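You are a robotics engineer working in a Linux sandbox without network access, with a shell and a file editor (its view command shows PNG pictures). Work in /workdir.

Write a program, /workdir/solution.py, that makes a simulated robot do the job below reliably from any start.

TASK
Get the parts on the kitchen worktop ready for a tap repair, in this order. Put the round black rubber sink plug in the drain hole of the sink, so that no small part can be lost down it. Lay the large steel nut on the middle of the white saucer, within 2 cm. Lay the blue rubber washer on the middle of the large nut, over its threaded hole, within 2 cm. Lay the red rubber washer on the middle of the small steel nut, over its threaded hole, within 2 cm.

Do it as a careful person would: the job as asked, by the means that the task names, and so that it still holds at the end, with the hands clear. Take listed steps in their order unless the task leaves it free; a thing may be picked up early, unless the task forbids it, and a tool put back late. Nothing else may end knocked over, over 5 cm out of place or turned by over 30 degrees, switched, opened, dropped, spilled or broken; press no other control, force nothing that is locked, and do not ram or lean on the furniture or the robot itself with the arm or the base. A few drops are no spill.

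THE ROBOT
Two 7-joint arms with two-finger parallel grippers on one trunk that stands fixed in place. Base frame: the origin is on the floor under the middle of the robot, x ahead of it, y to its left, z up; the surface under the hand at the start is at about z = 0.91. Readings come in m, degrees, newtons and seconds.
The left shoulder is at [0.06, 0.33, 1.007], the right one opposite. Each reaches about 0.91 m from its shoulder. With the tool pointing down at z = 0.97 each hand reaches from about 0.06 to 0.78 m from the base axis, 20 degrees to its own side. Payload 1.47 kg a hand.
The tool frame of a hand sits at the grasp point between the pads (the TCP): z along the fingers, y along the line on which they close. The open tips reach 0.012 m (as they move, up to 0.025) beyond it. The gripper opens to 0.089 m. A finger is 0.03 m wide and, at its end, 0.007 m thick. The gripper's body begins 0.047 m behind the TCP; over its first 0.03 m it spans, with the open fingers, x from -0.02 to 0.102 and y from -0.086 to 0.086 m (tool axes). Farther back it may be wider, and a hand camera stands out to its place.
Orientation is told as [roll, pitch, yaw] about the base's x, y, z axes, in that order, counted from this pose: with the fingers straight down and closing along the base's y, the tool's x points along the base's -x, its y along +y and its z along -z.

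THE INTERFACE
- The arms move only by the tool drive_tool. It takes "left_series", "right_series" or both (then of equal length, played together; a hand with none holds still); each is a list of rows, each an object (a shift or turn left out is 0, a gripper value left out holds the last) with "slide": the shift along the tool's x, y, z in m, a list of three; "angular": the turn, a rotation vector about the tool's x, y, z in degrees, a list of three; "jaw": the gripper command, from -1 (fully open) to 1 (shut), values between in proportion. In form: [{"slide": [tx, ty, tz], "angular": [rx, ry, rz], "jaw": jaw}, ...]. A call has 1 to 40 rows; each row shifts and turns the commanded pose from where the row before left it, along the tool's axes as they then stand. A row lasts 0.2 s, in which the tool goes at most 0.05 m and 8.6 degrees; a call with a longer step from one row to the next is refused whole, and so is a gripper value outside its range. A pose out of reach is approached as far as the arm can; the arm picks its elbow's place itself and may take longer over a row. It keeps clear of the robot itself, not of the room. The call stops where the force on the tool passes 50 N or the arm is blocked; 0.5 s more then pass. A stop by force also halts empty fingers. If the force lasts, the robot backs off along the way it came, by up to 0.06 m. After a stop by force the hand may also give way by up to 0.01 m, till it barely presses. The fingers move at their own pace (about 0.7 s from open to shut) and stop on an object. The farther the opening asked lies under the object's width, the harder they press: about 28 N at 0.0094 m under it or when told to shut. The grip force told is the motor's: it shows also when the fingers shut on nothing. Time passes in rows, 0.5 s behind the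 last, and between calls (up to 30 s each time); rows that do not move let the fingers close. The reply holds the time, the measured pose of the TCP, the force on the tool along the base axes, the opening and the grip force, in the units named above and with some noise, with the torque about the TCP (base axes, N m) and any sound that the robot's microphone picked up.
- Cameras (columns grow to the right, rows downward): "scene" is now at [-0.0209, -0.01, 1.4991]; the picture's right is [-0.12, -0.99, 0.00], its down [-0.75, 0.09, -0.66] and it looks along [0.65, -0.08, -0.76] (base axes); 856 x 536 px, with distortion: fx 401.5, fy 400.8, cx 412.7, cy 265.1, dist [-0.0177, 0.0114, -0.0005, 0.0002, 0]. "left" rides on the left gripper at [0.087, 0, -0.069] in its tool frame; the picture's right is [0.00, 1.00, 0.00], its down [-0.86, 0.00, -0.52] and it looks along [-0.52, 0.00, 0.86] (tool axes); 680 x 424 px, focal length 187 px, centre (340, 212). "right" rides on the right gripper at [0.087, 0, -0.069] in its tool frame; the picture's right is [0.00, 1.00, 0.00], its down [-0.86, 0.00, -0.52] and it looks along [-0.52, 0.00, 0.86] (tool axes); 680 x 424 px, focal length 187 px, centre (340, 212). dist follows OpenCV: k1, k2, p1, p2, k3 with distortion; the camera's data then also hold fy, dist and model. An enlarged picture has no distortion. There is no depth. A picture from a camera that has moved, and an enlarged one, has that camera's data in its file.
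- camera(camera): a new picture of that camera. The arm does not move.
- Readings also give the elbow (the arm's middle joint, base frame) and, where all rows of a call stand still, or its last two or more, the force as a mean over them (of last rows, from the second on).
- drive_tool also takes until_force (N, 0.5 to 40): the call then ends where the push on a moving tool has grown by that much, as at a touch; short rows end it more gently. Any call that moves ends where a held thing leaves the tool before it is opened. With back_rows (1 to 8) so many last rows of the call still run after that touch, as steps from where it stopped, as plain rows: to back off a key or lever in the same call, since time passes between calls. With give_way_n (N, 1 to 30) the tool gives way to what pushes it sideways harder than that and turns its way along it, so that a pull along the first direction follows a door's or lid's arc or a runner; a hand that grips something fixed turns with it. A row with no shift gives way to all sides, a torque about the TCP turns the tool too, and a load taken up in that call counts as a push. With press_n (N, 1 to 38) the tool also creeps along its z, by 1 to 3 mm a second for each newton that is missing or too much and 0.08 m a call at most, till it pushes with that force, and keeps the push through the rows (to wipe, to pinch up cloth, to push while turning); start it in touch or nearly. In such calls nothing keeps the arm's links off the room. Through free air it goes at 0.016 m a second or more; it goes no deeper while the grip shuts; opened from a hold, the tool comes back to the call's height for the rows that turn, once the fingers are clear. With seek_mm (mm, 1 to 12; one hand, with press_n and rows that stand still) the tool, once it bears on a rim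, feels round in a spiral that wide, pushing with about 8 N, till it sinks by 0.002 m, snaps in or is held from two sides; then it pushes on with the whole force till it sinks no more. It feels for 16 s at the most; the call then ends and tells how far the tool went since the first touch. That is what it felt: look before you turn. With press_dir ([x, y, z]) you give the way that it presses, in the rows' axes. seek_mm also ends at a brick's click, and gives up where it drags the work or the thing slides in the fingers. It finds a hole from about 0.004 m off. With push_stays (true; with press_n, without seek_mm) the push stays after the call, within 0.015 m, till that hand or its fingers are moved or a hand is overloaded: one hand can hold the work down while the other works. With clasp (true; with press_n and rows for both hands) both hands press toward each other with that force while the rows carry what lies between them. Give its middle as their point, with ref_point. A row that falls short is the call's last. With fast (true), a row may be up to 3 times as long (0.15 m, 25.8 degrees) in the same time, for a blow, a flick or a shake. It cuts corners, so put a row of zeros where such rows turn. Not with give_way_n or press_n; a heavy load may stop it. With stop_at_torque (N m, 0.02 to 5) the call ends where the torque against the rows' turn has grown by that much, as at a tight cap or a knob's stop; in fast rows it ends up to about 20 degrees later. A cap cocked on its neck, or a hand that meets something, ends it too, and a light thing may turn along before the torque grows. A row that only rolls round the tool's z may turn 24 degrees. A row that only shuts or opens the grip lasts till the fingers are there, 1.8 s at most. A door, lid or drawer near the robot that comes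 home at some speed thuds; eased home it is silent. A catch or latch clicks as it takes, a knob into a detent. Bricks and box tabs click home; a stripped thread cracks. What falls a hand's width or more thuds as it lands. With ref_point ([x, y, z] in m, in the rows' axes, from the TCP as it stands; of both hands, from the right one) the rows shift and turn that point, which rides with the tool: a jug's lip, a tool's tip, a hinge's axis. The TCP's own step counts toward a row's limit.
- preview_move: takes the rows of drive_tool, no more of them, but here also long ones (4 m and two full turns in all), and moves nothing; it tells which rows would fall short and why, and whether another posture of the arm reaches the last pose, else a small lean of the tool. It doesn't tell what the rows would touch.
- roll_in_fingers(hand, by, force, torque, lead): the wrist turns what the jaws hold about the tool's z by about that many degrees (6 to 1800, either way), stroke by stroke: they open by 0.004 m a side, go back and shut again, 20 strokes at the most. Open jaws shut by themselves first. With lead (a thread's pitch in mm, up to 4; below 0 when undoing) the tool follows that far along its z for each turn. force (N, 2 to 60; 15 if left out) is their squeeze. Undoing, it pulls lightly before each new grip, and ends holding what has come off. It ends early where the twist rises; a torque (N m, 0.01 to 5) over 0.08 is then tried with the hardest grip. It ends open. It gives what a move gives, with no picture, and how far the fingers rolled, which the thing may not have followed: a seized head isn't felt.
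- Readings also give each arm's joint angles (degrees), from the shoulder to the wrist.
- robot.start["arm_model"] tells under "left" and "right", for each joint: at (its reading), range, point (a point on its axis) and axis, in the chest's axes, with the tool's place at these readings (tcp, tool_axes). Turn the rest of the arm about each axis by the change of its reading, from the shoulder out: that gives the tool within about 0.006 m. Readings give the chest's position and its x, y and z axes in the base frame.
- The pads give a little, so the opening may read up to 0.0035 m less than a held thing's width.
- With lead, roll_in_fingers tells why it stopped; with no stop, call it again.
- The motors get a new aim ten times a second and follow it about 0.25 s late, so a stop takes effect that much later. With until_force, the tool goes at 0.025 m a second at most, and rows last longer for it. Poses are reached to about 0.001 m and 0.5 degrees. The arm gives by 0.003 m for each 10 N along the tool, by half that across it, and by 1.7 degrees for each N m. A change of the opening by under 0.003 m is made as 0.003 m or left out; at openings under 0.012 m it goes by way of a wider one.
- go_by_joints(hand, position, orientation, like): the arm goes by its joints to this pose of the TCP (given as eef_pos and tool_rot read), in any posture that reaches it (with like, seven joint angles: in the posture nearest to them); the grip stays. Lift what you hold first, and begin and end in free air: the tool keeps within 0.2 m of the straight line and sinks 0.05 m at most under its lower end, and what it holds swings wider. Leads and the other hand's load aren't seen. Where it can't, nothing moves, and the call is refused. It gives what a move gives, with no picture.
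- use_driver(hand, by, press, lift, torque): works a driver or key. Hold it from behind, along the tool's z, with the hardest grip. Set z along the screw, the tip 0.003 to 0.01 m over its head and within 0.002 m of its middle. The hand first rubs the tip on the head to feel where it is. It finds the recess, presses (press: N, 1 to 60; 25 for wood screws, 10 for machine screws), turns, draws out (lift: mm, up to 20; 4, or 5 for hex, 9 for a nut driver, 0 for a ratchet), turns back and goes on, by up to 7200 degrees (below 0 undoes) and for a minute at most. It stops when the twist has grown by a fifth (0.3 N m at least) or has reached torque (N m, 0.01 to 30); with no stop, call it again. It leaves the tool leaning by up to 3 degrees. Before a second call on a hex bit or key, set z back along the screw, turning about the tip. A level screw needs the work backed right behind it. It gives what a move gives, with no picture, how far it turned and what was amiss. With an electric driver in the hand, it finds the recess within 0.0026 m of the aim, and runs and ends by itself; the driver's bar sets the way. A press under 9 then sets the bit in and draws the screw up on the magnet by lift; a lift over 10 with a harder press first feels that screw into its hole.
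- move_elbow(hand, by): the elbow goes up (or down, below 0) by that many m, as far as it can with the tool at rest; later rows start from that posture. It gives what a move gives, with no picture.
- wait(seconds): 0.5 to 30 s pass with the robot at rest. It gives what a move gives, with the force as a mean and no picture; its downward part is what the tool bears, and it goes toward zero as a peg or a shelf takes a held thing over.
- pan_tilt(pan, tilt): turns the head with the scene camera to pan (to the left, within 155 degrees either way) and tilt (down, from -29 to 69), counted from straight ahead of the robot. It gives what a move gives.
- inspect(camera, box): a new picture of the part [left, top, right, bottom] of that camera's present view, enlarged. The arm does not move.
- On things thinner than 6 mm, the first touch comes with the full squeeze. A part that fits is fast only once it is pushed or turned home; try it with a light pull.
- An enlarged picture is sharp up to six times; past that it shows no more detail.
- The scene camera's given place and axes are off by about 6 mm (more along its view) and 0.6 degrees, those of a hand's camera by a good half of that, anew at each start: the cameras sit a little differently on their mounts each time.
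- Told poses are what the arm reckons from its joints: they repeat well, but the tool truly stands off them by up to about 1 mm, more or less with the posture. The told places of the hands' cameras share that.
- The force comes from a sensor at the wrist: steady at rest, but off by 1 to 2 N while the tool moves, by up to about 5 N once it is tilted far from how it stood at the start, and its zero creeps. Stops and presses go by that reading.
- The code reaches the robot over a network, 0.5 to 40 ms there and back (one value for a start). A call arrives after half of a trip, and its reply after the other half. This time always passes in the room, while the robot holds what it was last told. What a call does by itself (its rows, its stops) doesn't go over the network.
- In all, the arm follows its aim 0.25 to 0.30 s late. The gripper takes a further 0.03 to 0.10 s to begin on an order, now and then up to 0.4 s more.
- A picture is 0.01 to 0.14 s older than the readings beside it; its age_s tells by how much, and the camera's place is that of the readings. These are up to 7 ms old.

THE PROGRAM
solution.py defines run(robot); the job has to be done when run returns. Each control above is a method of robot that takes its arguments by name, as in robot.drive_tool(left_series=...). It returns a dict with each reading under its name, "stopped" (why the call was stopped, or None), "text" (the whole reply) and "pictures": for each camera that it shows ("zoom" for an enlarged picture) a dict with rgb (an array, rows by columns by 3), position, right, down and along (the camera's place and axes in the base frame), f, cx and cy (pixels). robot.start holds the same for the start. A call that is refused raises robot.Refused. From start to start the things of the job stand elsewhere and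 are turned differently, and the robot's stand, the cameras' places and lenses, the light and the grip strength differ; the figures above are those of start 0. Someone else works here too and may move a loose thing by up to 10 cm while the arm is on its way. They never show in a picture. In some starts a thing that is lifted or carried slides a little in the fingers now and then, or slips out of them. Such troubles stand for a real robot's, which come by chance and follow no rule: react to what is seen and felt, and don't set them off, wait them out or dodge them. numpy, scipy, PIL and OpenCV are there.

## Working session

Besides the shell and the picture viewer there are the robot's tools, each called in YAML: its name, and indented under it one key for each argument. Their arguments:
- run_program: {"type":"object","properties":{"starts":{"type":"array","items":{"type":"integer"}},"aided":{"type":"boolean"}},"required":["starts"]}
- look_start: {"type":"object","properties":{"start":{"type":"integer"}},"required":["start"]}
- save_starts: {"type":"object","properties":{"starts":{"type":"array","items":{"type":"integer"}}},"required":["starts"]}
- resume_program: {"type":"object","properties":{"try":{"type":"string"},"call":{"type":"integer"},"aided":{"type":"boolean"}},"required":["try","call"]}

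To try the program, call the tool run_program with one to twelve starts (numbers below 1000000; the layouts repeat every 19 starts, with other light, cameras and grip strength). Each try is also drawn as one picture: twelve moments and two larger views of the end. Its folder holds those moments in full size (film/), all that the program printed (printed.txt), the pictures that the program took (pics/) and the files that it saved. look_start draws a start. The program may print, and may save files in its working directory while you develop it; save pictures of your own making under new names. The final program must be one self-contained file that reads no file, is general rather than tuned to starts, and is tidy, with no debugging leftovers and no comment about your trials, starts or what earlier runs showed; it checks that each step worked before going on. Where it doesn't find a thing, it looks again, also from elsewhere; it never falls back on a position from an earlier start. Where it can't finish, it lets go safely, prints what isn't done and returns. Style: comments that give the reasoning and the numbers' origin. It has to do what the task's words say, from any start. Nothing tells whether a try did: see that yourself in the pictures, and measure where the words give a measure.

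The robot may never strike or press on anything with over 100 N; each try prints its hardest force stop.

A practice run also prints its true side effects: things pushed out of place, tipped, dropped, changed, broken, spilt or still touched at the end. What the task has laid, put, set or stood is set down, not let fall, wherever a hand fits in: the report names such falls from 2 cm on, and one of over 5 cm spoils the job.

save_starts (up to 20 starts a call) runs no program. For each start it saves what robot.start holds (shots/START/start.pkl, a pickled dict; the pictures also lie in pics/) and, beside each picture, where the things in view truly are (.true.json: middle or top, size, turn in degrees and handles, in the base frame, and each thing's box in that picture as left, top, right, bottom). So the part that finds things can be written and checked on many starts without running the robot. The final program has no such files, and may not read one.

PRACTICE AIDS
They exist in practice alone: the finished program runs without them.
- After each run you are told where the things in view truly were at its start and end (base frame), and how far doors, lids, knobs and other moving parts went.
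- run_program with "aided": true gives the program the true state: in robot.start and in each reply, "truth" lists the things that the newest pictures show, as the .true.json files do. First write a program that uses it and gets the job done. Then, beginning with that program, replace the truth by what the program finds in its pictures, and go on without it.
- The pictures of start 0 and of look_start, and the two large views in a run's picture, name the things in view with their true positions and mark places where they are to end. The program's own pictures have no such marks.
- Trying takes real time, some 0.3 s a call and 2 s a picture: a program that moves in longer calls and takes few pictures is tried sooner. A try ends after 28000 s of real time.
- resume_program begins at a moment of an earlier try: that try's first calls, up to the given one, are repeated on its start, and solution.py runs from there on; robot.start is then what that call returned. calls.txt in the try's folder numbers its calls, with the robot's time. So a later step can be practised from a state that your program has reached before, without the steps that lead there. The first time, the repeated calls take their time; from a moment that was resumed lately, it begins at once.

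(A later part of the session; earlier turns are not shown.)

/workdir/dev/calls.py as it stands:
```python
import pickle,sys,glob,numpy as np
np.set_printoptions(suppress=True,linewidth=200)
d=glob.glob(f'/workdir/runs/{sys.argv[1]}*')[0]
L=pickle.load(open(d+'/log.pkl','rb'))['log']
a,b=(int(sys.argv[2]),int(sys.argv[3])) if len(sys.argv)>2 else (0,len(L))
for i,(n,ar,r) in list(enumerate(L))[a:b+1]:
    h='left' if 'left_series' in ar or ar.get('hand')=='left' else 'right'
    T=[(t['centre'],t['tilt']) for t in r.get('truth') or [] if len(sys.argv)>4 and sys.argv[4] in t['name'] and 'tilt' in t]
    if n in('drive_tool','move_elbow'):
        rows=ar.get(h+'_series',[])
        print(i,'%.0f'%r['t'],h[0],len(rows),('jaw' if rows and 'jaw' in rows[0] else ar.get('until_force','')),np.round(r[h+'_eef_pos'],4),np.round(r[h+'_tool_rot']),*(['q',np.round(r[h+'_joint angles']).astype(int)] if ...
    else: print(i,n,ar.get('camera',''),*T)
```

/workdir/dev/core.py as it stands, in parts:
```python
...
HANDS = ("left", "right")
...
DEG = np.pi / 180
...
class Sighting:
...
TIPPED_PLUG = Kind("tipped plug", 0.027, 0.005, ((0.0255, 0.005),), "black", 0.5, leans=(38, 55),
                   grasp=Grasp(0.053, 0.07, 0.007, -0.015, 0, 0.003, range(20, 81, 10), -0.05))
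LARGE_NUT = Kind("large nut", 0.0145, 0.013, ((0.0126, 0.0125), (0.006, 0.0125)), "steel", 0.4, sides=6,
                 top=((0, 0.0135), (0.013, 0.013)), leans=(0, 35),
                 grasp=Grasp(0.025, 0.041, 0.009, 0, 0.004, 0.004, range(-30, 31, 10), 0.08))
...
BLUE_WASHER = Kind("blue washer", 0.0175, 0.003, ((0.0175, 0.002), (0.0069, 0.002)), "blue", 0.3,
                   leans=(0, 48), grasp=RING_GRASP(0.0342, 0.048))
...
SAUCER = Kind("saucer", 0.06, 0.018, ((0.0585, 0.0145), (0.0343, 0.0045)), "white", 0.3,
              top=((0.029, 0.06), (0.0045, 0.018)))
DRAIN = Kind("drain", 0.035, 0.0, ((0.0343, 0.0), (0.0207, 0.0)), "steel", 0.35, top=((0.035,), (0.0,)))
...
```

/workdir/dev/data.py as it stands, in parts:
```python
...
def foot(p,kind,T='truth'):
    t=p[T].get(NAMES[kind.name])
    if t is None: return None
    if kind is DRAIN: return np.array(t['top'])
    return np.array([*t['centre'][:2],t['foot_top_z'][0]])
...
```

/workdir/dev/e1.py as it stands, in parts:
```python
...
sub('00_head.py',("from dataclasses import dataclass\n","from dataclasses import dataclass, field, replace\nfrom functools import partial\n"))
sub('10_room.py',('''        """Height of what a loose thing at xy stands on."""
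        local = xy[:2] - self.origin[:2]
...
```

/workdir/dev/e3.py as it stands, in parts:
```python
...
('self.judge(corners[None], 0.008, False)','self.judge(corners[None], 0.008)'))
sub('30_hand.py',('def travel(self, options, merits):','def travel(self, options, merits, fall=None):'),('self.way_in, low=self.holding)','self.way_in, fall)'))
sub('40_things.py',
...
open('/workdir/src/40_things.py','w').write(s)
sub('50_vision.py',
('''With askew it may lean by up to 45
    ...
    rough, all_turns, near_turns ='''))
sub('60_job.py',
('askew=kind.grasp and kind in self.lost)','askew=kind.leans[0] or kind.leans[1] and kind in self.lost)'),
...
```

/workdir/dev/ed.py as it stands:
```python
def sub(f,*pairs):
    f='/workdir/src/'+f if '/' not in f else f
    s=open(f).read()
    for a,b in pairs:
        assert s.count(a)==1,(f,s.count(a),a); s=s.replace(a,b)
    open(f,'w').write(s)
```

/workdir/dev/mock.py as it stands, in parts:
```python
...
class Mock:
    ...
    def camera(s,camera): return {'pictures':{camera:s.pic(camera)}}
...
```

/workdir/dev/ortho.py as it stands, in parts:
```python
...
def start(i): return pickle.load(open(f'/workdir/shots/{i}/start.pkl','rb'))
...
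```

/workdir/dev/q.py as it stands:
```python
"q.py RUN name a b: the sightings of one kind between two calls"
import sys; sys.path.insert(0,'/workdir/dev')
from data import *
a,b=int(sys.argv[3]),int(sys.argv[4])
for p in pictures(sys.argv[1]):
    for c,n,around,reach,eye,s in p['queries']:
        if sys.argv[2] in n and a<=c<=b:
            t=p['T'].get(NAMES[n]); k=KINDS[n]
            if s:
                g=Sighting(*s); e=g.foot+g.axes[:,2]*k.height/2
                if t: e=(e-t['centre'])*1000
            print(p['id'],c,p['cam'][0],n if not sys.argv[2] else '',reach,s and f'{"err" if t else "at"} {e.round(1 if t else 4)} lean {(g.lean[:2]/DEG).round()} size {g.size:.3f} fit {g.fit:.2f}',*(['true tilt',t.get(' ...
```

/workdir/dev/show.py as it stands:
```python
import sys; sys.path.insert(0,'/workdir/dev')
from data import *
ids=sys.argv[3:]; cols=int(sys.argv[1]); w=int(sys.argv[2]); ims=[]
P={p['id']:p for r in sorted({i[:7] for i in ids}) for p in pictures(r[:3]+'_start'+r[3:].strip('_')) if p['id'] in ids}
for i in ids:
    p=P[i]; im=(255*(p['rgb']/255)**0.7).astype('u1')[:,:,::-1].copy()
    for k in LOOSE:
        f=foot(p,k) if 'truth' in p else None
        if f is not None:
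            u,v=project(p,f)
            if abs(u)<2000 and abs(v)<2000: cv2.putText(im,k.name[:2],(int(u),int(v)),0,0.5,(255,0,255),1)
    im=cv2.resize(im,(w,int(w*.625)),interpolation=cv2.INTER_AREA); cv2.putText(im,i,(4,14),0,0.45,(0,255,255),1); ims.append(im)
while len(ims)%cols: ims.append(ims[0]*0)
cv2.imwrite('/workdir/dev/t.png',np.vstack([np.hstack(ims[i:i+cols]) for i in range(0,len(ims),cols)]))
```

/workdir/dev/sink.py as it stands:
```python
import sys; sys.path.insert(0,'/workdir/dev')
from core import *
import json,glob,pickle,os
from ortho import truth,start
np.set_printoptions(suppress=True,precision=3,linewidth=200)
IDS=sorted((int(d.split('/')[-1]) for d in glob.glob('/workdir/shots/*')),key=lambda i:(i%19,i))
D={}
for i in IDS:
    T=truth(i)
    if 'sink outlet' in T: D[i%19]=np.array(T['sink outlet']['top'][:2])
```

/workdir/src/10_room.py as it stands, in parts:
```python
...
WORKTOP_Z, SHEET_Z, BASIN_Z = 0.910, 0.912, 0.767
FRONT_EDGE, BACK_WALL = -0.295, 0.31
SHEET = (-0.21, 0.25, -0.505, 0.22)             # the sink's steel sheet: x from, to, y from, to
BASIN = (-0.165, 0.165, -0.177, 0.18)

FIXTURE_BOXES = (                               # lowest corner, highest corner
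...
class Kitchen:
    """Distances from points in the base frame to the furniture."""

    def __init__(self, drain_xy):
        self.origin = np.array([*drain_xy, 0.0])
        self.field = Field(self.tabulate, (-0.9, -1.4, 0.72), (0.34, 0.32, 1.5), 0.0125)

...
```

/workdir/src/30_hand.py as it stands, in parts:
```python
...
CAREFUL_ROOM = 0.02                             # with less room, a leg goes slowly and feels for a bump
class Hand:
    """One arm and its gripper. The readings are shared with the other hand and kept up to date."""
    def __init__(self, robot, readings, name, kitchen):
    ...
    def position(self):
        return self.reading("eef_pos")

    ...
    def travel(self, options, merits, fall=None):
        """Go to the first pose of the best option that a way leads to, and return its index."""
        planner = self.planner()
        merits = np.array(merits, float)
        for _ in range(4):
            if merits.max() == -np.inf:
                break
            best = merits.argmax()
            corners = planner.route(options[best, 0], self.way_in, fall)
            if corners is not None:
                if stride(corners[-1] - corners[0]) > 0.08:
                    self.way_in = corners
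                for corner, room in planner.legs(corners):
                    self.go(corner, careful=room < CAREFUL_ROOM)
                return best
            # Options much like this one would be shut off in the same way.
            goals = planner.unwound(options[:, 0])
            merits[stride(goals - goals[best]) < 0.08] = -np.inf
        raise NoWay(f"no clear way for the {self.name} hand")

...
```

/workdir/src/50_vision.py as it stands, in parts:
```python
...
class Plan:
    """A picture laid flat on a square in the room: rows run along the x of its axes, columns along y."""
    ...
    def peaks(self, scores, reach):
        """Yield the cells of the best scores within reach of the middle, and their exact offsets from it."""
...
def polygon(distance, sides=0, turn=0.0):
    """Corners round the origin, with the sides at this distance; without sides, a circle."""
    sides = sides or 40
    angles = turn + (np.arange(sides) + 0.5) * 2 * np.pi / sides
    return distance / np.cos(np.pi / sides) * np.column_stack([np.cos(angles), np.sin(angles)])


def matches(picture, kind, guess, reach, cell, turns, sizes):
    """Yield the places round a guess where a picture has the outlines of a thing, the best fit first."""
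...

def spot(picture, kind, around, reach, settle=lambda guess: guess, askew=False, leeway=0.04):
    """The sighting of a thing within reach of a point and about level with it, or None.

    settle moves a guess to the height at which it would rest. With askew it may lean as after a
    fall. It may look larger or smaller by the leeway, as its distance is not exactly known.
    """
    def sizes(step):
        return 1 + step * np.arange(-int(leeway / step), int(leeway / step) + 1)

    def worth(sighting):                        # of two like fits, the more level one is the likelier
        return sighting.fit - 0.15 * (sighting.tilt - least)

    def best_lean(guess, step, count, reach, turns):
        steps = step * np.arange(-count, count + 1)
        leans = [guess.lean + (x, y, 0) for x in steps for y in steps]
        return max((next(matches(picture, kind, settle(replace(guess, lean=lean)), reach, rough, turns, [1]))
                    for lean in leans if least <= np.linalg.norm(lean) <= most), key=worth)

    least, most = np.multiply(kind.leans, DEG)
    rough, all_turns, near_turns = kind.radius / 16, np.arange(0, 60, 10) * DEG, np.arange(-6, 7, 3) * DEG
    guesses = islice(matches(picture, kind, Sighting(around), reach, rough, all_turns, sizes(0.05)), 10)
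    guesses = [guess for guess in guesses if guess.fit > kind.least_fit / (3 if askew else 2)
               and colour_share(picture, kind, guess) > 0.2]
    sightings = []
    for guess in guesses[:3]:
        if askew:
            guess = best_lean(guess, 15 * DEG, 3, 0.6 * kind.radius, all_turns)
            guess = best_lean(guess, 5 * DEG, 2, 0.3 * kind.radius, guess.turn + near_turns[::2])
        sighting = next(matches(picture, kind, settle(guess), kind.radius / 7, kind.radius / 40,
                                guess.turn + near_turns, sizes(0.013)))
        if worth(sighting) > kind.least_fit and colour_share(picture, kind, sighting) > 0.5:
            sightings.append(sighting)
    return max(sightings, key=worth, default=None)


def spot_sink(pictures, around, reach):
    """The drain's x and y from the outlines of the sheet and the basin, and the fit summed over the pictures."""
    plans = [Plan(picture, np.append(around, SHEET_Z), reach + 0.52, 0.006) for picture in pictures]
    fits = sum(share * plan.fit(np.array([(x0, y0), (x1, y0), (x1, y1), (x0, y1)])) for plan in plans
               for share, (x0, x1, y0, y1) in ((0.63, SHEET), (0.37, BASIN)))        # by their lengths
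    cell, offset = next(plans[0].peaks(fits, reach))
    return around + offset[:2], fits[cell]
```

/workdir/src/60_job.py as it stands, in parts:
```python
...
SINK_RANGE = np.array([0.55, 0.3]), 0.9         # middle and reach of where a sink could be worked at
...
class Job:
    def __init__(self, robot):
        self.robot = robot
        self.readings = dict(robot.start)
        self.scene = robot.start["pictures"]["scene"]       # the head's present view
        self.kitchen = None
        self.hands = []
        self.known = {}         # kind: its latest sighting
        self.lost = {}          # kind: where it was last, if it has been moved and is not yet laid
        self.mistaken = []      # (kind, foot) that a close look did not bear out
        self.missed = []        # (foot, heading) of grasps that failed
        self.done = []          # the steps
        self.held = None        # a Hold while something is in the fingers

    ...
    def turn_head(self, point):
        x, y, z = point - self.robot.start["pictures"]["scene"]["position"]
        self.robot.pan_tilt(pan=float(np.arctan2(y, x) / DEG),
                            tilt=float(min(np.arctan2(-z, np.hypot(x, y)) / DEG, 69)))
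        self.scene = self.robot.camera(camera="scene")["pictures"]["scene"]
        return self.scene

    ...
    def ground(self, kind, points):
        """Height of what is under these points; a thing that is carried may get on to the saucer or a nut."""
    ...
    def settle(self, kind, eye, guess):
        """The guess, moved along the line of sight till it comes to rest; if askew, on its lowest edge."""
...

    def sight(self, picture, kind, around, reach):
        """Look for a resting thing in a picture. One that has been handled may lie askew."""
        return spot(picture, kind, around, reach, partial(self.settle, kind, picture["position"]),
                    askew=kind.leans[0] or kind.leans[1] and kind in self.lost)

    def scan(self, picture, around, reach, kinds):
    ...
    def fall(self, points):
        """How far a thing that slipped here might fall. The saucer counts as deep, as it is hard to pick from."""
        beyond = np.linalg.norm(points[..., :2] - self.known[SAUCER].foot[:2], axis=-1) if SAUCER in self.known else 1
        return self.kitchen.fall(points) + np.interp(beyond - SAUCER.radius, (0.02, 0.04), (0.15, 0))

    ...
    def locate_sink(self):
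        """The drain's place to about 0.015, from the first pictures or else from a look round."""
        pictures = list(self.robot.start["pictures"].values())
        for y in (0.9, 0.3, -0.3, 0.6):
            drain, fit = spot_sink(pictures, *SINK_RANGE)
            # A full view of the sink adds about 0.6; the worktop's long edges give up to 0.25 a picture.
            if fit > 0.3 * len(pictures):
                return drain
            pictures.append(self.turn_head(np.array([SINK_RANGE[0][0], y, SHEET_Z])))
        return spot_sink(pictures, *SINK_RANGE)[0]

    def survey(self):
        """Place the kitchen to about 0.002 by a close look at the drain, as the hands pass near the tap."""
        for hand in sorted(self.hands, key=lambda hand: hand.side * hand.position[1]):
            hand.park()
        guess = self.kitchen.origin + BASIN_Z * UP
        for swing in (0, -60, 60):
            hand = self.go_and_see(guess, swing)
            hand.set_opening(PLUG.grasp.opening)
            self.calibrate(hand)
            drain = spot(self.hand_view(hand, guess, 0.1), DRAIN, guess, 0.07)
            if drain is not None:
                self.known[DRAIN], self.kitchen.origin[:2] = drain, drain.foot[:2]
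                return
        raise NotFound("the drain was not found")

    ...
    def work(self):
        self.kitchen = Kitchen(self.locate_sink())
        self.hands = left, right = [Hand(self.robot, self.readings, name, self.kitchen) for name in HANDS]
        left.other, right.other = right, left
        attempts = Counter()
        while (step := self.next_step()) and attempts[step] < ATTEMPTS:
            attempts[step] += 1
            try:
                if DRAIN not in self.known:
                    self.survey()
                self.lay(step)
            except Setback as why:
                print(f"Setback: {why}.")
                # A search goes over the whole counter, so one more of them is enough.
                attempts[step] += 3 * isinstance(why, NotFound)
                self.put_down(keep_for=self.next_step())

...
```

View /workdir/dev/t.png

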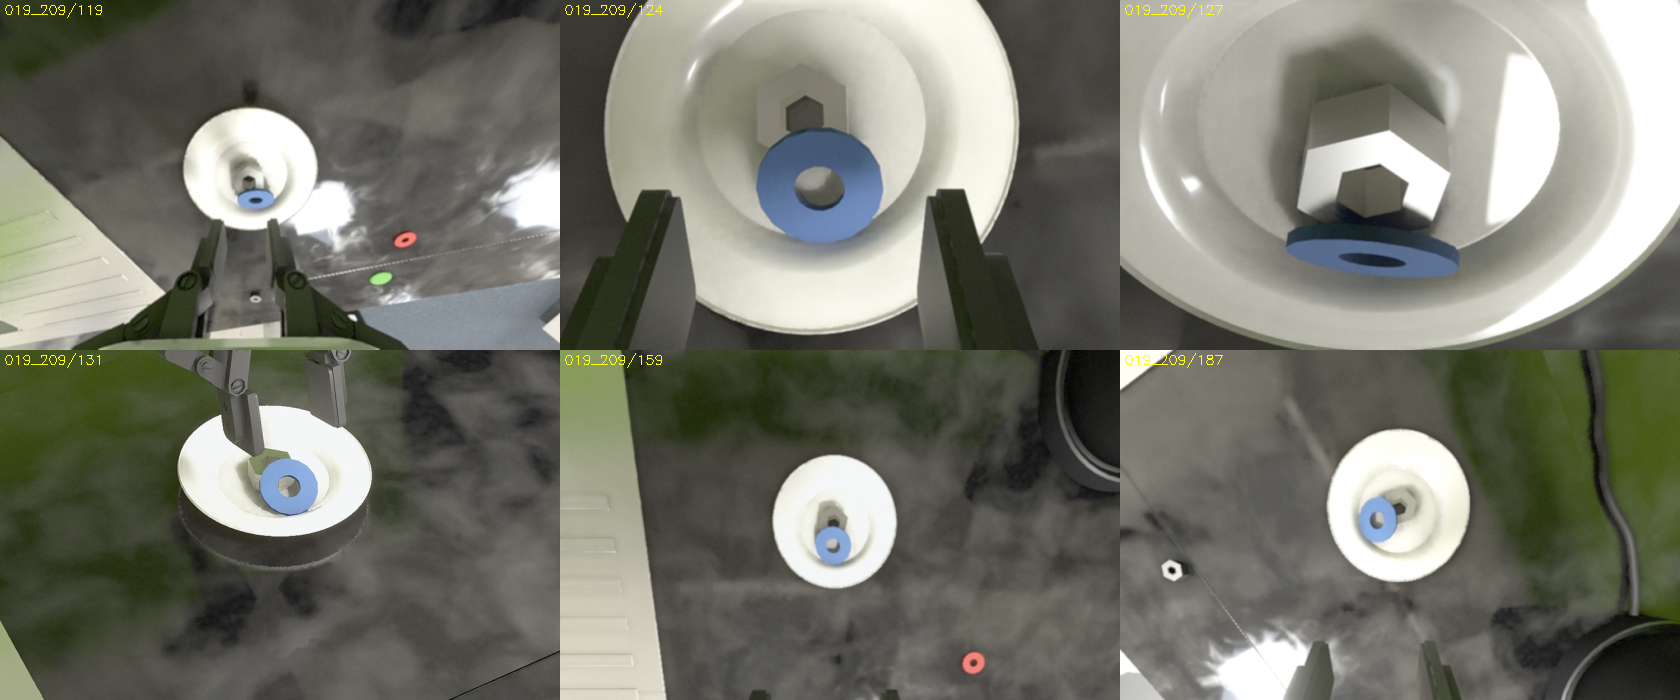

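```bash
cd /workdir/dev; cat replay.py state.py; cat mock.py; cp -r ../src /tmp/src_ctx5
```

```text
"re-run the logged queries through the present vision: replay.py RUN askew(0/1) [kindname]"
import sys,time,collections; sys.path.insert(0,'/workdir/dev')
from data import *
S=collections.defaultdict(list); askew=int(sys.argv[2]); K={}
def job_for(p):
    j=Job.__new__(Job)
    if p['run'] not in K:
        L=pickle.load(open(p['run']+'/log.pkl','rb'))['log']
        o=next(t['top'] for _,_,r in L for t in r.get('truth') or [] if t['name']=='sink outlet'); K[p['run']]=Kitchen(o[:2])
    j.kitchen=K[p['run']]; j.known={}; j.lost={k:0 for k in LOOSE} if askew else {}
    for k in (SAUCER,LARGE_NUT,SMALL_NUT):
        f=foot(p,k,'T')
        if f is not None and f[2]<.92: j.known[k]=Sighting(f)
    return j
if __name__=='__main__':
  for p in pictures(sys.argv[1]):
    for _,n,around,reach,eye,old in p['queries']:
        k=KINDS[n]
        if reach in(.012,.018) or k is DRAIN or (askew and not k.grasp) or (len(sys.argv)>3 and sys.argv[3] not in n): continue
        t=p['T'].get(NAMES[n]); j=job_for(p); p['position']=eye; t0=time.time(); s=j.sight(p,k,around,reach); dt=time.time()-t0
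        tag='head' if p['cam']=='scene' else 'close' if reach<=.06 else 'wide'; S['time',tag].append([dt]*6)
        if s is None:
            if old is not None or (reach<=.03 and t and np.abs(t['centre']-around)[:2].max()<reach): print('  miss',p['id'],n,reach,'old fit',old and round(old[3],2),'tilt',t and t['tilt'])
            continue
        if t is None: print('  ?',p['id'],n,s.foot,round(s.fit,2)); continue
        e=(s.foot+s.axes[:,2]*k.height/2-t['centre'])*1000
        if np.linalg.norm(e[:2])>(25 if tag=='head' else 6) or abs(s.tilt/DEG-t['tilt'])>10: print('  OFF',p['id'],n,tag,reach,e.round(),'fit',round(s.fit,2),round(s.size,3),'lean',(s.lean[:2]/DEG).round(),'true',t['tilt'])
        else: S[n,tag+' askew'*(t['tilt']>4)].append([np.linalg.norm(e[:2]),e[2],s.fit,s.size,abs(s.tilt/DEG-t['tilt']),old is None])
  for key in sorted(S):
    a=np.array(S[key]); print(key,len(a),'xy %.1f max %.1f | z %.1f..%.1f | fit %.2f min %.2f | size %.3f..%.3f | tilt err %.0f | new %d'%(a[:,0].mean(),a[:,0].max(),a[:,1].min(),a[:,1].max(),a[:,2].mean(),a[:,2].min(),a[:,3].min(),a[:,3].max(),a[:,4].max(),a[:,5].sum()))
"a Job as it stood after a call of a logged aided run (things level, from the truth)"
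import sys; sys.path.insert(0,'/workdir/dev')
from data import *
def job_at(run,call):
    L=pickle.load(open(glob.glob(f'/workdir/runs/{run}*')[0]+'/log.pkl','rb'))['log']; st={};T={}
    for _,_,r in L[:call+1]:
        st.update(r)
        for t in r.get('truth') or []: T[t['name']]=t
    class R: start={**st,'pictures':{'scene':None}}
    j=Job(R); j.kitchen=Kitchen(T['sink outlet']['top'][:2]); j.hands=l,r=[Hand(R,j.readings,n,j.kitchen) for n in HANDS]; l.other,r.other=r,l
    for k in (*LOOSE,DRAIN):
        f=foot({'T':T},k,'T')
        if f is not None: j.known[k]=Sighting(f,T[NAMES[k.name]].get('yaw',0)*DEG)
    return j,T
"kinematic stand-in for the robot, with truth perception"
import sys,time; sys.path.insert(0,'/workdir/dev')
import core, ortho
from core import *
NAMES={'sink plug':'sink plug','large nut':'m sixteen nut','small nut':'m ten nut','blue washer':'trap washer','red washer':'hose washer','saucer':'saucer','key tag':'key tag'}
class Mock:
    class Refused(Exception): pass
    def __init__(s,i,move=None):
        s.start=ortho.start(i); T=ortho.truth(i); s.o=np.array(T['sink outlet']['top'])
        if len([n for n in NAMES.values() if n in T])<7:
            import json,glob
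            T={**json.load(open('/workdir/dev/extra.json')).get(str(i),{}),**T}
        s.K=Kitchen(s.o[:2]); s.things={}
        for k in LOOSE:
            t=T.get(NAMES[k.name])
            if t is None: print('no truth',k.name); continue
            p=np.array(t['centre']); p[2]=s.K.surface(p); s.things[k]=Sighting(p,t['yaw']*DEG)
        s.things[DRAIN]=Sighting(s.o)
        s.st={k:v for k,v in s.start.items() if k!='pictures'}; s.arm={h:Arm(s.start['arm_model'][h],np.array(s.start['chest position']),sd) for h,sd in(('left',1),('right',-1))}
        s.hold=None; s.calls=0; s.pics=0; s.t=0; s.minroom=1; s.trace=[]
    def axes(s,h): return Rotation.from_euler('xyz',s.st[h+'_tool_rot'],degrees=True).as_matrix()@TOOL_AT_REST
    def drive_tool(s,until_force=None,**k):
        (key,rows),=k.items(); h=key[:-7]; s.calls+=1; assert len(rows)<=40
        p=np.array(s.st[h+'_eef_pos'],float);R=s.axes(h);q=np.radians(s.st[h+'_joint angles']);A=s.arm[h];stop=None;w=s.st[h+'_width']
        for r in rows:
            if 'jaw' in r:
                w=(1-r['jaw'])/2*0.089
                if s.hold and s.hold[0]==h and w>s.hold[1].grasp.width: s.hold=None
                for kd,t in s.things.items():
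                    d=(t.foot-p)@R
                    if kd.grasp and np.linalg.norm(d-[0,0,0.025])<0.03 and w<kd.grasp.width and not s.hold and abs(d[1])<0.012 and not any(np.linalg.norm(u.foot-t.foot-kd.top[1][0]*UP)<0.004 for kk,u in s.things.items() if kk is not kd and kd.top):
                        w=kd.grasp.width;d=(t.foot+.75*kd.height*UP-p)@R-.75*kd.height*upright(np.arctan2(R[2,0],-R[2,2]));s.hold=(h,kd,d)
                continue
            sl=np.array(r['slide']);an=np.array(r['angular']);assert np.linalg.norm(sl)<=0.05 and np.linalg.norm(an)<=8.6
            s.t+=max(0.2,np.linalg.norm(sl)/0.025 if until_force else 0)
            p=p+R@sl;R=R@Rotation.from_rotvec(an,degrees=True).as_matrix()
            if until_force in (TOUCH,PLUG_PUSH):
                if s.hold and s.hold[0]==h:
                    f=p+R@s.hold[2];z=s.K.surface(f)
                    for kd,t in s.things.items():
                        if kd is not s.hold[1] and kd.top and np.linalg.norm(t.foot[:2]-f[:2])<kd.radius: z=max(z,t.foot[2]+kd.top[1][0])
                else:
                    f=p+R[:,2]*tip_length(w)-(abs(R[2,0])*0.015+abs(R[2,1])*(w/2+.007))*UP;z=s.K.surface(f)
                    if np.linalg.norm(s.things[PLUG].foot[:2]-f[:2])<0.025: z+=0.007
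                if f[2]<z: p[2]+=z-f[2];stop='touch'
            x,y,z=R.T;pose=np.array([*p,np.arctan2(y[0],-y[1]),np.arctan2(x[2],-z[2]),-np.arcsin(y[2])])
            qq,m=A.follow(q,np.array([[pose,pose]]));q=qq[0,-1]
            c,rad,parts=A.balls(q[None],finger_balls(w));dd=(s.K.from_fixtures(c)-rad)[0];d=dd.min()
            if d<s.minroom and s.calls>6: s.minroom=d;s.where=(s.calls,h,int(parts[dd.argmin()]),(c[0,dd.argmin()]-s.K.origin).round(3))
            s.trace.append((h,q,w))
            assert m[0,-1]<0.005,m
            if s.hold and s.hold[0]==h: s.things[s.hold[1]].foot=p+R@s.hold[2]
            if stop: break
        s.t+=0.5
        s.st.update({h+'_eef_pos':p.tolist(),h+'_tool_rot':Rotation.from_matrix(R@TOOL_AT_REST).as_euler('xyz',degrees=True).tolist(),h+'_joint angles':np.degrees(q).tolist(),h+'_width':w,'stopped':stop})
        return dict(s.st)
    def move_elbow(s,hand,by):
        A=s.arm[hand];q=np.radians(s.st[hand+'_joint angles']);R=s.axes(hand);x,y,z=R.T;pose=np.array([*s.st[hand+'_eef_pos'],np.arctan2(y[0],-y[1]),np.arctan2(x[2],-z[2]),-np.arcsin(y[2])])
        for _ in range(30):
            qs=A.follow(q+np.random.default_rng(_).normal(0,0.05,(12,7)),np.tile(pose,(12,2,1)))[0][:,-1];qs=np.vstack([q,qs])
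            e=A.frames(qs)[0][:,3,2]-0.002*np.abs(qs-q).sum(1);q=qs[e.argmax()]
        s.st[hand+'_joint angles']=np.degrees(q).tolist();s.st['stopped']=None;return dict(s.st)
    def pan_tilt(s,**k): return {}
    def pic(s,c):
        s.pics+=1;p=dict(s.start['pictures'][c]);p['mock']=s
        if c!='scene': p['position']=np.array(s.st[c+'_eef_pos'])+s.axes(c)@CAMERA_IN_TOOL;p['along']=s.axes(c)@[-.52,0,.86]
        return p
    def camera(s,camera): return {'pictures':{camera:s.pic(camera)}}
    def inspect(s,camera,box): return {'pictures':{'zoom':s.pic(camera)}}
def spot(pic,kind,around,reach,settle=None,askew=False,leeway=0):
    m=pic['mock'];t=m.things.get(kind)
    if t is None or np.abs(t.foot-around)[:2].max()>reach or abs(t.foot[2]-around[2])>0.03 or not m.K.share_in_sight(np.array(pic['position'])[None],t.foot)[0]>.5: return None
    g=Sighting(t.foot.copy(),t.turn); return settle(g) if settle else g
core.spot=spot
core.camera_error=lambda *a:(np.zeros(3),1)
core.Job.locate_sink=lambda self:self.robot.o[:2]
_tr=Hand.travel
def travel(self,options,merits,fall=None):
    t=time.time();i=_tr(self,options,merits,fall);o=options[i]
    if VERB: print('   ',self.name,(o[0,:3]-self.kitchen.origin).round(3),np.degrees(o[0,3:]).round(),'merit',np.max(merits).round(4),'n',np.isfinite(merits).sum(),'q',np.degrees(self.joints).round(),f'{time.time()-t:.1f}s')
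    return i
Hand.travel=travel
VERB=True
if __name__=='__main__':
    VERB='v' in sys.argv
    for i in [int(a) for a in sys.argv[1:] if a!='v']:
        m=Mock(i);t=time.time();print('== start',i,'plug',(m.things[PLUG].foot-m.o).round(3))
        try: run(m)
        except Setback as e: print('ABORT',e)
        print('   calls',m.calls,'pics',m.pics,'robot t',round(m.t),'cpu',round(time.time()-t),'min room',round(m.minroom,4),m.where)
```

```bash
cd /workdir/dev; cat > e4.py <<'E'
from ed import sub
sub('50_vision.py',
('''def spot(picture, kind, around, reach, settle=lambda guess: guess, askew=False, leeway=0.04):
    """The sighting of a thing within reach of a point and about level with it, or None.

    settle moves a guess to the height at which it would rest. With askew it may lean as after a
    fall. It may look larger or smaller by the leeway, as its distance is not exactly known.
    """
''','''def leans_round(kind, lean, step, count):
    """A grid of leans round this one, as far as the thing can have them."""
    steps = step * np.arange(-count, count + 1)
    leans = lean + np.array([(x, y, 0) for x in steps for y in steps])
    tilts = np.linalg.norm(leans, axis=1) / DEG
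    return leans[(tilts >= kind.leans[0]) & (tilts <= kind.leans[1])]


def spot(picture, kind, around, reach, settle=lambda guess: guess, doubt=None, leeway=0.04):
    """The sighting of a thing within reach of a point and about level with it, or None.

    settle moves a guess to the height at which it would rest. If the thing may lean, doubt tells
    how unlikely a lean is, since a ring looks alike at two of them. The thing may look larger or
    smaller by the leeway, as its distance is not exactly known.
    """
'''),
('''    def worth(sighting):                        # of two like fits, the more level one is the likelier
        return sighting.fit - 0.15 * (sighting.tilt - least)
''','''    def worth(sighting):
        return sighting.fit - (doubt(sighting) if doubt else 0)
'''),
('''        steps = step * np.arange(-count, count + 1)
        leans = [guess.lean + (x, y, 0) for x in steps for y in steps]
        return max((next(matches(picture, kind, settle(replace(guess, lean=lean)), reach, rough, turns, [1]))
                    for lean in leans if least <= np.linalg.norm(lean) <= most), key=worth)

    least, most = np.multiply(kind.leans, DEG)
''','''        return max((next(matches(picture, kind, settle(replace(guess, lean=lean)), reach, rough, turns, [1]))
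                    for lean in leans_round(kind, guess.lean, step, count)), key=worth)

'''),
('(3 if askew else 2)','(3 if doubt else 2)'),
('        if askew:\n','        if doubt:\n'),
('''    """The drain's x and y from the outlines of the sheet and the basin, and the fit summed over the pictures."""
    plans = [Plan(picture, np.append(around, SHEET_Z), reach + 0.52, 0.006) for picture in pictures]
    fits = sum(share * plan.fit(np.array([(x0, y0), (x1, y0), (x1, y1), (x0, y1)])) for plan in plans
               for share, (x0, x1, y0, y1) in ((0.63, SHEET), (0.37, BASIN)))        # by their lengths
    cell, offset = next(plans[0].peaks(fits, reach))
    return around + offset[:2], fits[cell]
''','''    """By what factor the best place for the drain fits better than the next, and its x and y."""
    plan, *others = (Plan(picture, np.append(around, SHEET_Z), reach + 0.8, 0.006) for picture in pictures)
    plan.edges += sum(other.edges for other in others)
    sides = [side for x0, x1, y0, y1 in (WORKTOP, SHEET, BASIN) for side in
             np.array([(x0, y0), (x1, y0), (x1, y1), (x0, y1)])[[(0, 1), (1, 2), (2, 3), (3, 0)], :]]
    # With the root, a glimpse of every side counts for more than a full view of a few.
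    fits = sum(np.sqrt(np.maximum(plan.fit(side), 0)) for side in sides)
    (best, offset), (second, _) = islice(plan.peaks(fits, reach), 2)
    return fits[best] / fits[second], tuple(around + offset[:2])
'''))
sub('10_room.py',
('''FRONT_EDGE, BACK_WALL = -0.295, 0.31
SHEET = (-0.21, 0.25, -0.505, 0.22)             # the sink's steel sheet: x from, to, y from, to
''','''FRONT_EDGE, BACK_WALL = -0.295, 0.31
WORKTOP = (FRONT_EDGE, BACK_WALL, -1.355, 0.295)    # x from, to, y from, to
SHEET = (-0.21, 0.25, -0.505, 0.22)                 # the sink's steel sheet
'''),
('''    def __init__(self, drain_xy):
        self.origin = np.array([*drain_xy, 0.0])
''','''    def __init__(self):
        self.origin = np.zeros(3)               # on the floor under the drain
        self.surveyed = False                   # whether a close look has borne that out
'''))
sub('30_hand.py',
('careful=room < CAREFUL_ROOM)','careful=room < CAREFUL_ROOM or not self.kitchen.surveyed)'))
sub('60_job.py',
('''        self.kitchen = None
        self.hands = []
''','''        self.kitchen = Kitchen()
        self.hands = left, right = [Hand(robot, self.readings, name, self.kitchen) for name in HANDS]
        left.other, right.other = right, left
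'''),
('''        self.kitchen = Kitchen(self.locate_sink())
        self.hands = left, right = [Hand(self.robot, self.readings, name, self.kitchen) for name in HANDS]
        left.other, right.other = right, left
''',''),
('''    def sight(self, picture, kind, around, reach):
        """Look for a resting thing in a picture. One that has been handled may lie askew."""
        return spot(picture, kind, around, reach, partial(self.settle, kind, picture["position"]),
                    askew=kind.leans[0] or kind.leans[1] and kind in self.lost)
''','''    def doubt(self, kind, sighting):
        """A thing comes to rest as low as it can; a lean that would hold it higher is unlikely."""
        leans = np.vstack([sighting.lean, leans_round(kind, np.zeros(3), 10 * DEG, 5)])
        underside = np.vstack([polygon(share * kind.radius, 16) for share in (0.4, 0.65, 0.9)])
        offsets = underside @ Rotation.from_rotvec(leans).as_matrix().swapaxes(1, 2)[:, :2]
        heights = (self.ground(kind, sighting.foot + offsets) - offsets[..., 2]).max(1)
        return 0.22 * (heights[0] - heights.min()) / kind.radius

    def sight(self, picture, kind, around, reach):
        """Look for a resting thing in a picture. One that has been handled may lie askew."""
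        askew = kind is TIPPED_PLUG or kind.grasp and kind in self.lost
        return spot(picture, kind, around, reach, partial(self.settle, kind, picture["position"]),
                    partial(self.doubt, kind) if askew else None)
'''),
('''        """The drain's place to about 0.015, from the first pictures or else from a look round."""
        pictures = list(self.robot.start["pictures"].values())
        for y in (0.9, 0.3, -0.3, 0.6):
            drain, fit = spot_sink(pictures, *SINK_RANGE)
            # A full view of the sink adds about 0.6; the worktop's long edges give up to 0.25 a picture.
            if fit > 0.3 * len(pictures):
                return drain
            pictures.append(self.turn_head(np.array([SINK_RANGE[0][0], y, SHEET_Z])))
        return spot_sink(pictures, *SINK_RANGE)[0]
''','''        """The drain's x and y to about 0.015, from all three cameras; in doubt, the head looks round."""
        pictures = [self.robot.camera(camera=name)["pictures"][name] for name in HANDS]
        guesses = [spot_sink([*pictures, self.scene], *SINK_RANGE)]
        for y in (0.9, 0.3, -0.3):
            if max(guesses)[0] < 1.15:          # a sink in plain sight leads by about 1.3
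                view = self.turn_head(np.array([SINK_RANGE[0][0], y, SHEET_Z]))
                guesses.append(spot_sink([*pictures, view], *SINK_RANGE))
        return max(guesses)[1]
'''),
('''        for hand in sorted(self.hands, key=lambda hand: hand.side * hand.position[1]):
''','''        self.kitchen.origin[:2] = self.locate_sink()
        for hand in sorted(self.hands, key=lambda hand: hand.side * hand.position[1]):
'''),
('''                self.known[DRAIN], self.kitchen.origin[:2] = drain, drain.foot[:2]
''','''                self.known[DRAIN], self.kitchen.origin[:2] = drain, drain.foot[:2]
                self.kitchen.surveyed = True
'''),
('if DRAIN not in self.known:','if not self.kitchen.surveyed:'))
E
python3 e4.py; python3 build.py
python3 - <<'E'
import re
for f in ('mock.py','replay.py','state.py'):
    s=open(f).read()
    s=s.replace('Kitchen(s.o[:2])','kitchen(s.o[:2])').replace('Kitchen(o[:2])','kitchen(o[:2])').replace("Kitchen(T['sink outlet']['top'][:2]); j.hands=l,r=[Hand(R,j.readings,n,j.kitchen) for n in HANDS]; l.other,r.other=r,l","j.kitchen; j.kitchen.origin[:2]=T['sink outlet']['top'][:2]; j.kitchen.surveyed=True").replace('askew=False','doubt=None')
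    if f=='mock.py': s=s.replace("class Mock:","def kitchen(xy):\n    k=Kitchen(); k.origin[:2]=xy; return k\nclass Mock:")
    open(f,'w').write(s)
open('data.py','a').write("def kitchen(xy):\n    k=Kitchen(); k.origin[:2]=xy; return k\n")
E
cat > x.py <<'E'
from sink import *
out=[]
for i in IDS:
    lead,xy=spot_sink(list(start(i)['pictures'].values()),*SINK_RANGE); out.append((lead,i,*(np.array(xy)-D[i%19])))
out.sort(); a=np.array(out); print(a[:8],np.median(a[:,0]),np.abs(a[:,2:]).max(0))
E
python3 x.py; cat > x2.py <<'E'
from data import *
j=Job.__new__(Job); j.kitchen=kitchen((.525,.295)); j.lost={BLUE_WASHER:0}
j.known={SAUCER:Sighting(np.array([.539,-.403,.91])),LARGE_NUT:Sighting(np.array([.540,-.402,.9145]))}
for p in pictures('019_start209'):
    for c,n,around,reach,eye,old in p['queries']:
        if 'blue' in n and 95<c<165 and old:
            p['position']=eye; g=j.sight(p,BLUE_WASHER,around,reach)
            print(p['id'],p['cam'][0],reach,g and (g.foot,(g.lean[:2]/DEG).round(),round(g.size,3),round(g.fit,2),round(j.doubt(BLUE_WASHER,g),3)))
E
python3 x2.py
```

```text
[[  1.18   23.     -0.015  -0.   ]
 [  1.23    5.     -0.003  -0.003]
 [  1.235 208.     -0.002   0.002]
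 [  1.242  75.     -0.001  -0.003]
 [  1.27   24.      0.001  -0.001]
 [  1.275  37.     -0.006  -0.007]
 [  1.275  36.      0.003   0.001]
 [  1.281   3.     -0.009   0.002]] 1.3567979335784912 [0.015 0.012]
019_209/119 r 0.17 (array([ 0.5216, -0.4004,  0.925 ]), array([ -5., -30.]), np.float64(1.0), np.float64(0.53), np.float64(0.002))
019_209/124 r 0.03 (array([ 0.5204, -0.4006,  0.9244]), array([ -5., -25.]), np.float64(1.013), np.float64(0.74), np.float64(0.005))
019_209/131 s 0.17 (array([ 0.5195, -0.3923,  0.9266]), array([-10., -25.]), np.float64(1.013), np.float64(0.8), np.float64(0.011))
019_209/133 s 0.17 (array([ 0.5201, -0.3932,  0.924 ]), array([-10., -15.]), np.float64(1.0), np.float64(0.41), np.float64(0.006))
019_209/135 s 0.17 (array([ 0.5186, -0.3915,  0.9276]), array([ -5., -30.]), np.float64(1.013), np.float64(0.82), np.float64(0.02))
019_209/159 r 0.17 (array([ 0.521 , -0.3988,  0.9245]), array([ -5., -25.]), np.float64(1.0), np.float64(0.67), np.float64(0.005))
019_209/163 r 0.17 (array([ 0.5218, -0.3986,  0.9251]), array([ -5., -30.]), np.float64(1.013), np.float64(0.5), np.float64(0.0))
019_209/187 r 0.17 (array([ 0.5187, -0.3995,  0.9255]), array([ -5., -25.]), np.float64(1.0), np.float64(0.68), np.float64(0.001))
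```

```bash
cd /workdir/dev; export OMP_NUM_THREADS=1; (timeout 560 python3 replay.py 018 1 washer > /tmp/r1.txt 2>&1 & (timeout 280 python3 replay.py 018 1 nut > /tmp/r2.txt 2>&1;  timeout 280 python3 replay.py 017 1 washer > /tmp/r3.txt 2>&1); wait); cut -c1-170 /tmp/r1.txt | tail -40;  cut -c1-170 /tmp/r2.txt /tmp/r3.txt | tail -40
```

```text
  OFF 018_207/174 blue washer close 0.03 [-1. -8.  2.] fit 0.49 0.974 lean [15. -5.] true 32
  OFF 018_207/178 blue washer close 0.03 [-2. -9.  4.] fit 0.57 0.961 lean [ 20. -15.] true 32
  OFF 018_207/188 blue washer wide 0.17 [ 0. -4.  0.] fit 0.32 1.039 lean [15. -5.] true 31
  OFF 018_207/209 blue washer close 0.03 [ 0. -4.  1.] fit 0.53 1.013 lean [ 15. -10.] true 31
('blue washer', 'close') 4 xy 1.4 max 1.9 | z 0.5..0.5 | fit 0.92 min 0.90 | size 1.013..1.026 | tilt err 0 | new 0
('blue washer', 'close askew') 47 xy 2.2 max 5.9 | z -1.5..2.7 | fit 0.70 min 0.57 | size 0.974..1.026 | tilt err 9 | new 0
('blue washer', 'head') 2 xy 6.4 max 8.8 | z 2.0..2.0 | fit 0.70 min 0.66 | size 1.000..1.013 | tilt err 5 | new 0
('blue washer', 'wide askew') 5 xy 1.2 max 2.9 | z -3.0..2.3 | fit 0.72 min 0.65 | size 0.987..1.026 | tilt err 3 | new 0
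('red washer', 'head') 2 xy 8.4 max 9.6 | z 0.5..0.5 | fit 0.85 min 0.85 | size 1.013..1.039 | tilt err 0 | new 0
('time', 'close') 182 xy 0.5 max 2.2 | z 0.0..2.2 | fit 0.54 min 0.02 | size 0.019..2.228 | tilt err 2 | new 98
('time', 'head') 21 xy 0.3 max 1.6 | z 0.1..1.6 | fit 0.30 min 0.06 | size 0.060..1.644 | tilt err 2 | new 6
('time', 'wide') 8 xy 1.1 max 1.4 | z 0.5..1.4 | fit 1.08 min 0.48 | size 0.475..1.436 | tilt err 1 | new 8
('large nut', 'close') 20 xy 0.9 max 1.9 | z -0.0..0.5 | fit 0.76 min 0.63 | size 0.987..1.013 | tilt err 0 | new 0
('large nut', 'close askew') 2 xy 1.6 max 1.6 | z -0.0..-0.0 | fit 0.74 min 0.73 | size 1.013..1.013 | tilt err 1 | new 0
('large nut', 'head') 2 xy 6.3 max 8.0 | z 0.5..0.5 | fit 0.89 min 0.89 | size 1.013..1.039 | tilt err 0 | new 0
('large nut', 'wide') 4 xy 1.5 max 3.1 | z -0.0..1.5 | fit 0.59 min 0.47 | size 0.987..1.013 | tilt err 5 | new 0
('large nut', 'wide askew') 1 xy 2.1 max 2.1 | z 0.9..0.9 | fit 0.53 min 0.53 | size 1.000..1.000 | tilt err 3 | new 0
('time', 'close') 29 xy 2.8 max 3.0 | z 2.1..3.0 | fit 2.82 min 2.10 | size 2.099..3.021 | tilt err 3 | new 81
('time', 'head') 4 xy 2.9 max 3.0 | z 2.9..3.0 | fit 2.91 min 2.85 | size 2.851..2.972 | tilt err 3 | new 11
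('time', 'wide') 5 xy 2.3 max 2.4 | z 2.2..2.4 | fit 2.33 min 2.21 | size 2.214..2.445 | tilt err 2 | new 11
```

```bash
cd /workdir/dev; python3 q.py 018_start207 blue 125 200 | head -50; python3 show.py 3 560 018_207/168 018_207/174 018_207/178 018_207/188 018_207/209 018_207/205 2>&1 | tail -1;  ls ../runs/018_start207/pics/*.png | sed 's/.*\///' | tr '\n' ' ' | cut -c1-1500
```

```text
018_207/150 127 r  0.06 None true tilt 0
018_207/153 130 r  0.03 err [ 0.8 -0.3  0.5] lean [0. 0.] size 1.013 fit 0.93 true tilt 0
018_207/156 132 r  0.03 err [ 0.9 -0.3  0.5] lean [0. 0.] size 1.013 fit 0.93 true tilt 0
018_207/169 144 r  0.17 err [ 2.8 -0.8  1.7] lean [ 30. -15.] size 1.026 fit 0.65 true tilt 32
018_207/174 148 r  0.03 err [ -2.4 -10.9   4.1] lean [ 20. -10.] size 0.961 fit 0.54 true tilt 32
018_207/176 150 r  0.03 err [-0.3 -5.6  3. ] lean [ 25. -15.] size 1.000 fit 0.70 true tilt 32
018_207/178 152 r  0.03 err [-0.8 -6.5  3. ] lean [ 25. -10.] size 1.000 fit 0.69 true tilt 32
018_207/184 157 r  0.17 None true tilt 31
018_207/187 160 s  0.17 None true tilt 31
018_207/188 161 r  0.17 None true tilt 31
018_207/189 162 s  0.17 None true tilt 31
018_207/190 163 s  0.17 None true tilt 31
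018_207/191 164 s  0.17 None true tilt 31
018_207/192 165 s  0.17 None true tilt 31
018_207/195 168 s  0.17 None true tilt 31
018_207/196 169 s  0.17 None true tilt 31
018_207/197 170 s  0.17 None true tilt 31
018_207/198 171 s  0.17 None true tilt 31
018_207/201 174 s  0.17 None true tilt 31
018_207/203 176 r  0.17 err [ 0.6 -0.3  0.9] lean [ 25. -10.] size 0.987 fit 0.76 true tilt 31
018_207/209 181 r  0.03 err [-1.3 -7.3  4.6] lean [ 25. -10.] size 0.987 fit 0.68 true tilt 31
018_207/211 183 r  0.03 err [-0.8 -6.3  4.1] lean [ 25. -10.] size 1.000 fit 0.70 true tilt 31
018_207/224 195 r  0.17 err [ 1.1 -0.6 -0. ] lean [ 10. -10.] size 1.013 fit 0.80 true tilt 15
018_207/227 197 r  0.03 err [ 0.5 -0.5 -0.5] lean [  5. -10.] size 1.013 fit 0.75 true tilt 15
018_207/229 199 r  0.03 err [ 0.9 -0.7  0.5] lean [ 10. -10.] size 1.013 fit 0.83 true tilt 15
KeyError: '018_207/168'
000_left.png 000_right.png 000_scene.png 014_zoom.png 015_zoom.png 016_zoom.png 021_zoom.png 022_zoom.png 024_zoom.png 036_zoom.png 046_zoom.png 047_zoom.png 050_scene.png 051_zoom.png 053_scene.png 054_zoom.png 055_zoom.png 057_scene.png 058_zoom.png 059_zoom.png 061_scene.png 062_zoom.png 063_zoom.png 064_zoom.png 066_scene.png 067_zoom.png 074_zoom.png 077_zoom.png 080_zoom.png 081_zoom.png 082_zoom.png 085_zoom.png 086_zoom.png 088_zoom.png 098_zoom.png 099_zoom.png 103_zoom.png 106_zoom.png 107_zoom.png 109_zoom.png 119_zoom.png 120_zoom.png 124_zoom.png 127_zoom.png 128_zoom.png 130_zoom.png 139_zoom.png 140_zoom.png 142_zoom.png 150_zoom.png 153_zoom.png 156_zoom.png 163_zoom.png 164_zoom.png 169_zoom.png 174_zoom.png 176_zoom.png 178_zoom.png 184_zoom.png 186_scene.png 187_zoom.png 188_zoom.png 189_zoom.png 190_zoom.png 191_zoom.png 192_zoom.png 194_scene.png 195_zoom.png 196_zoom.png 197_zoom.png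 198_zoom.png 200_scene.png 201_zoom.png 203_zoom.png 209_zoom.png 211_zoom.png 219_zoom.png 220_zoom.png 224_zoom.png 227_zoom.png 229_zoom.png 237_zoom.png 238_zoom.png 242_zoom.png 244_zoom.png 246_zoom.png 249_zoom.png 253_zoom.png 255_zoom.png 264_zoom.png 266_zoom.png 274_zoom.png 277_zoom.png 288_zoom.png 290_zoom.png 
```

```bash
cd /workdir/dev; python3 show.py 3 500 018_207/169 018_207/174 018_207/178 018_207/188 018_207/203 018_207/209; python3 calls.py 018_start207 140 190 trap | cut -c1-190 | grep -v -e pan_tilt -e scene
```

```text
140 inspect right ([0.507, -0.446, 0.97], 1)
141 209 r 4 10 [ 0.5283 -0.4716  0.9923] [ -0.   0. 168.] w 0.036 G 16.0 F [-0.1  0.   0.3]  ([0.527, -0.471, 0.969], 1)
142 210 r 1 jaw [ 0.5283 -0.4716  0.9923] [ -0.   0. 168.] w 0.0476 G 0.1 F [-0.1  0.   0.4]  ([0.526, -0.47, 0.926], 32)
143 wait  ([0.526, -0.47, 0.926], 32)
144 inspect right ([0.526, -0.47, 0.926], 32)
145 215 r 5  [ 0.4818 -0.4598  0.9996] [ -1.  -9. 135.] w 0.0479 G 0.1 F [0.2 0.1 0.4]  ([0.526, -0.47, 0.926], 32)
146 217 r 5  [ 0.4906 -0.4824  0.9997] [ -3. -22. 103.] w 0.0476 G 0.0 F [0.1 0.5 0.1]  ([0.526, -0.47, 0.926], 32)
147 218 r 5  [ 0.5156 -0.4929  0.9873] [ -8. -33.  77.] w 0.0479 G 0.0 F [0.  0.7 0.3]  ([0.526, -0.47, 0.926], 32)
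148 inspect right ([0.526, -0.47, 0.926], 32)
149 222 r 4 10 [ 0.515  -0.4932  0.9937] [ -5. -22.  76.] w 0.0476 G 0.0 F [-0.1  0.3  0.2]  ([0.526, -0.47, 0.926], 32)
150 inspect right ([0.526, -0.47, 0.926], 32)
151 226 r 3 10 [ 0.5135 -0.4923  0.9905] [ -9. -28.  77.] w 0.0479 G 0.1 F [0.6 1.  0.4]  ([0.526, -0.47, 0.926], 32)
152 inspect right ([0.526, -0.47, 0.926], 32)
153 231 r 4 10 [ 0.5229 -0.4781  0.9613] [ -4. -27.  76.] w 0.0476 G 0.1 F [0.1 0.6 0.3]  ([0.526, -0.47, 0.926], 32)
154 232 r 5 2.5 [ 0.5229 -0.4783  0.9503] [ -4. -27.  76.] w 0.0479 G 0.3 F [0.2 0.6 2.5]  ([0.526, -0.47, 0.926], 32)
155 233 r 1 jaw [ 0.5225 -0.4785  0.9496] [ -3. -27.  76.] w 0.0326 G 6.9 F [-0.3  0.7  1.1]  ([0.526, -0.47, 0.926], 32)
156 234 r 2 10 [ 0.5232 -0.4786  0.9583] [ -4. -27.  76.] w 0.0299 G 0.0 F [0.2 0.6 0.4]  the held thing left the tool ([0.528, -0.47, 0.925], 31)
157 inspect right ([0.528, -0.47, 0.925], 31)
161 inspect right ([0.528, -0.47, 0.925], 31)
175 250 r 39 10 [ 0.4194 -0.4411  1.1108] [  0.  20. 160.] w 0.0299 G 0.1 F [ 0.6 -0.3  0.5]  ([0.528, -0.47, 0.925], 31)
176 inspect right ([0.528, -0.47, 0.925], 31)
177 253 r 1 jaw [ 0.4192 -0.441   1.1106] [  0.  20. 160.] w 0.0479 G 0.1 F [ 0.4 -0.2  0.5]  ([0.528, -0.47, 0.925], 31)
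178 255 r 4  [ 0.4341 -0.4566  1.0575] [ -2.  10. 134.] w 0.0479 G 0.1 F [-0.1  0.2  0.7]  ([0.528, -0.47, 0.925], 31)
179 257 r 7  [ 0.4856 -0.4808  1.01  ] [ -3. -14.  95.] w 0.0479 G 0.0 F [-0.1  0.3  0.3]  ([0.528, -0.47, 0.925], 31)
180 258 r 4  [ 0.5208 -0.4876  0.9879] [ -4. -27.  76.] w 0.0479 G 0.2 F [0.2 0.5 0.3]  ([0.528, -0.47, 0.925], 31)
181 inspect right ([0.528, -0.47, 0.925], 31)
182 261 r 1 10 [ 0.5186 -0.4946  0.9914] [ -4. -27.  76.] w 0.0479 G 0.2 F [0.2 0.5 0.2]  ([0.528, -0.47, 0.925], 31)
183 inspect right ([0.528, -0.47, 0.925], 31)
184 266 r 4 10 [ 0.5253 -0.4781  0.961 ] [ -4. -27.  76.] w 0.0479 G 0.1 F [0.3 0.4 0.1]  ([0.528, -0.47, 0.925], 31)
185 267 r 5 2.5 [ 0.5255 -0.4784  0.9494] [ -4. -27.  76.] w 0.0479 G 0.0 F [0.3 0.7 0.6]  ([0.528, -0.47, 0.925], 31)
186 268 r 1 jaw [ 0.5255 -0.4783  0.9495] [ -3. -27.  76.] w 0.0343 G 10.4 F [0.4 0.5 0.1]  ([0.528, -0.471, 0.926], 34)
187 269 r 2 10 [ 0.5255 -0.4783  0.9616] [ -3. -27.  76.] w 0.0343 G 10.2 F [ 0.3  0.5 -0.2]  ([0.528, -0.47, 0.938], 34)
188 271 r 4 10 [ 0.5187 -0.4935  0.9909] [ -3. -27.  76.] w 0.0343 G 10.3 F [0.3 0.8 0. ]  ([0.521, -0.486, 0.968], 34)
189 273 r 9  [ 0.5068 -0.4299  0.9935] [  0.   0. 138.] w 0.0343 G 10.6 F [0.3 0.  0.4]  ([0.508, -0.432, 0.969], 8)
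190 inspect right ([0.508, -0.432, 0.969], 8)
```

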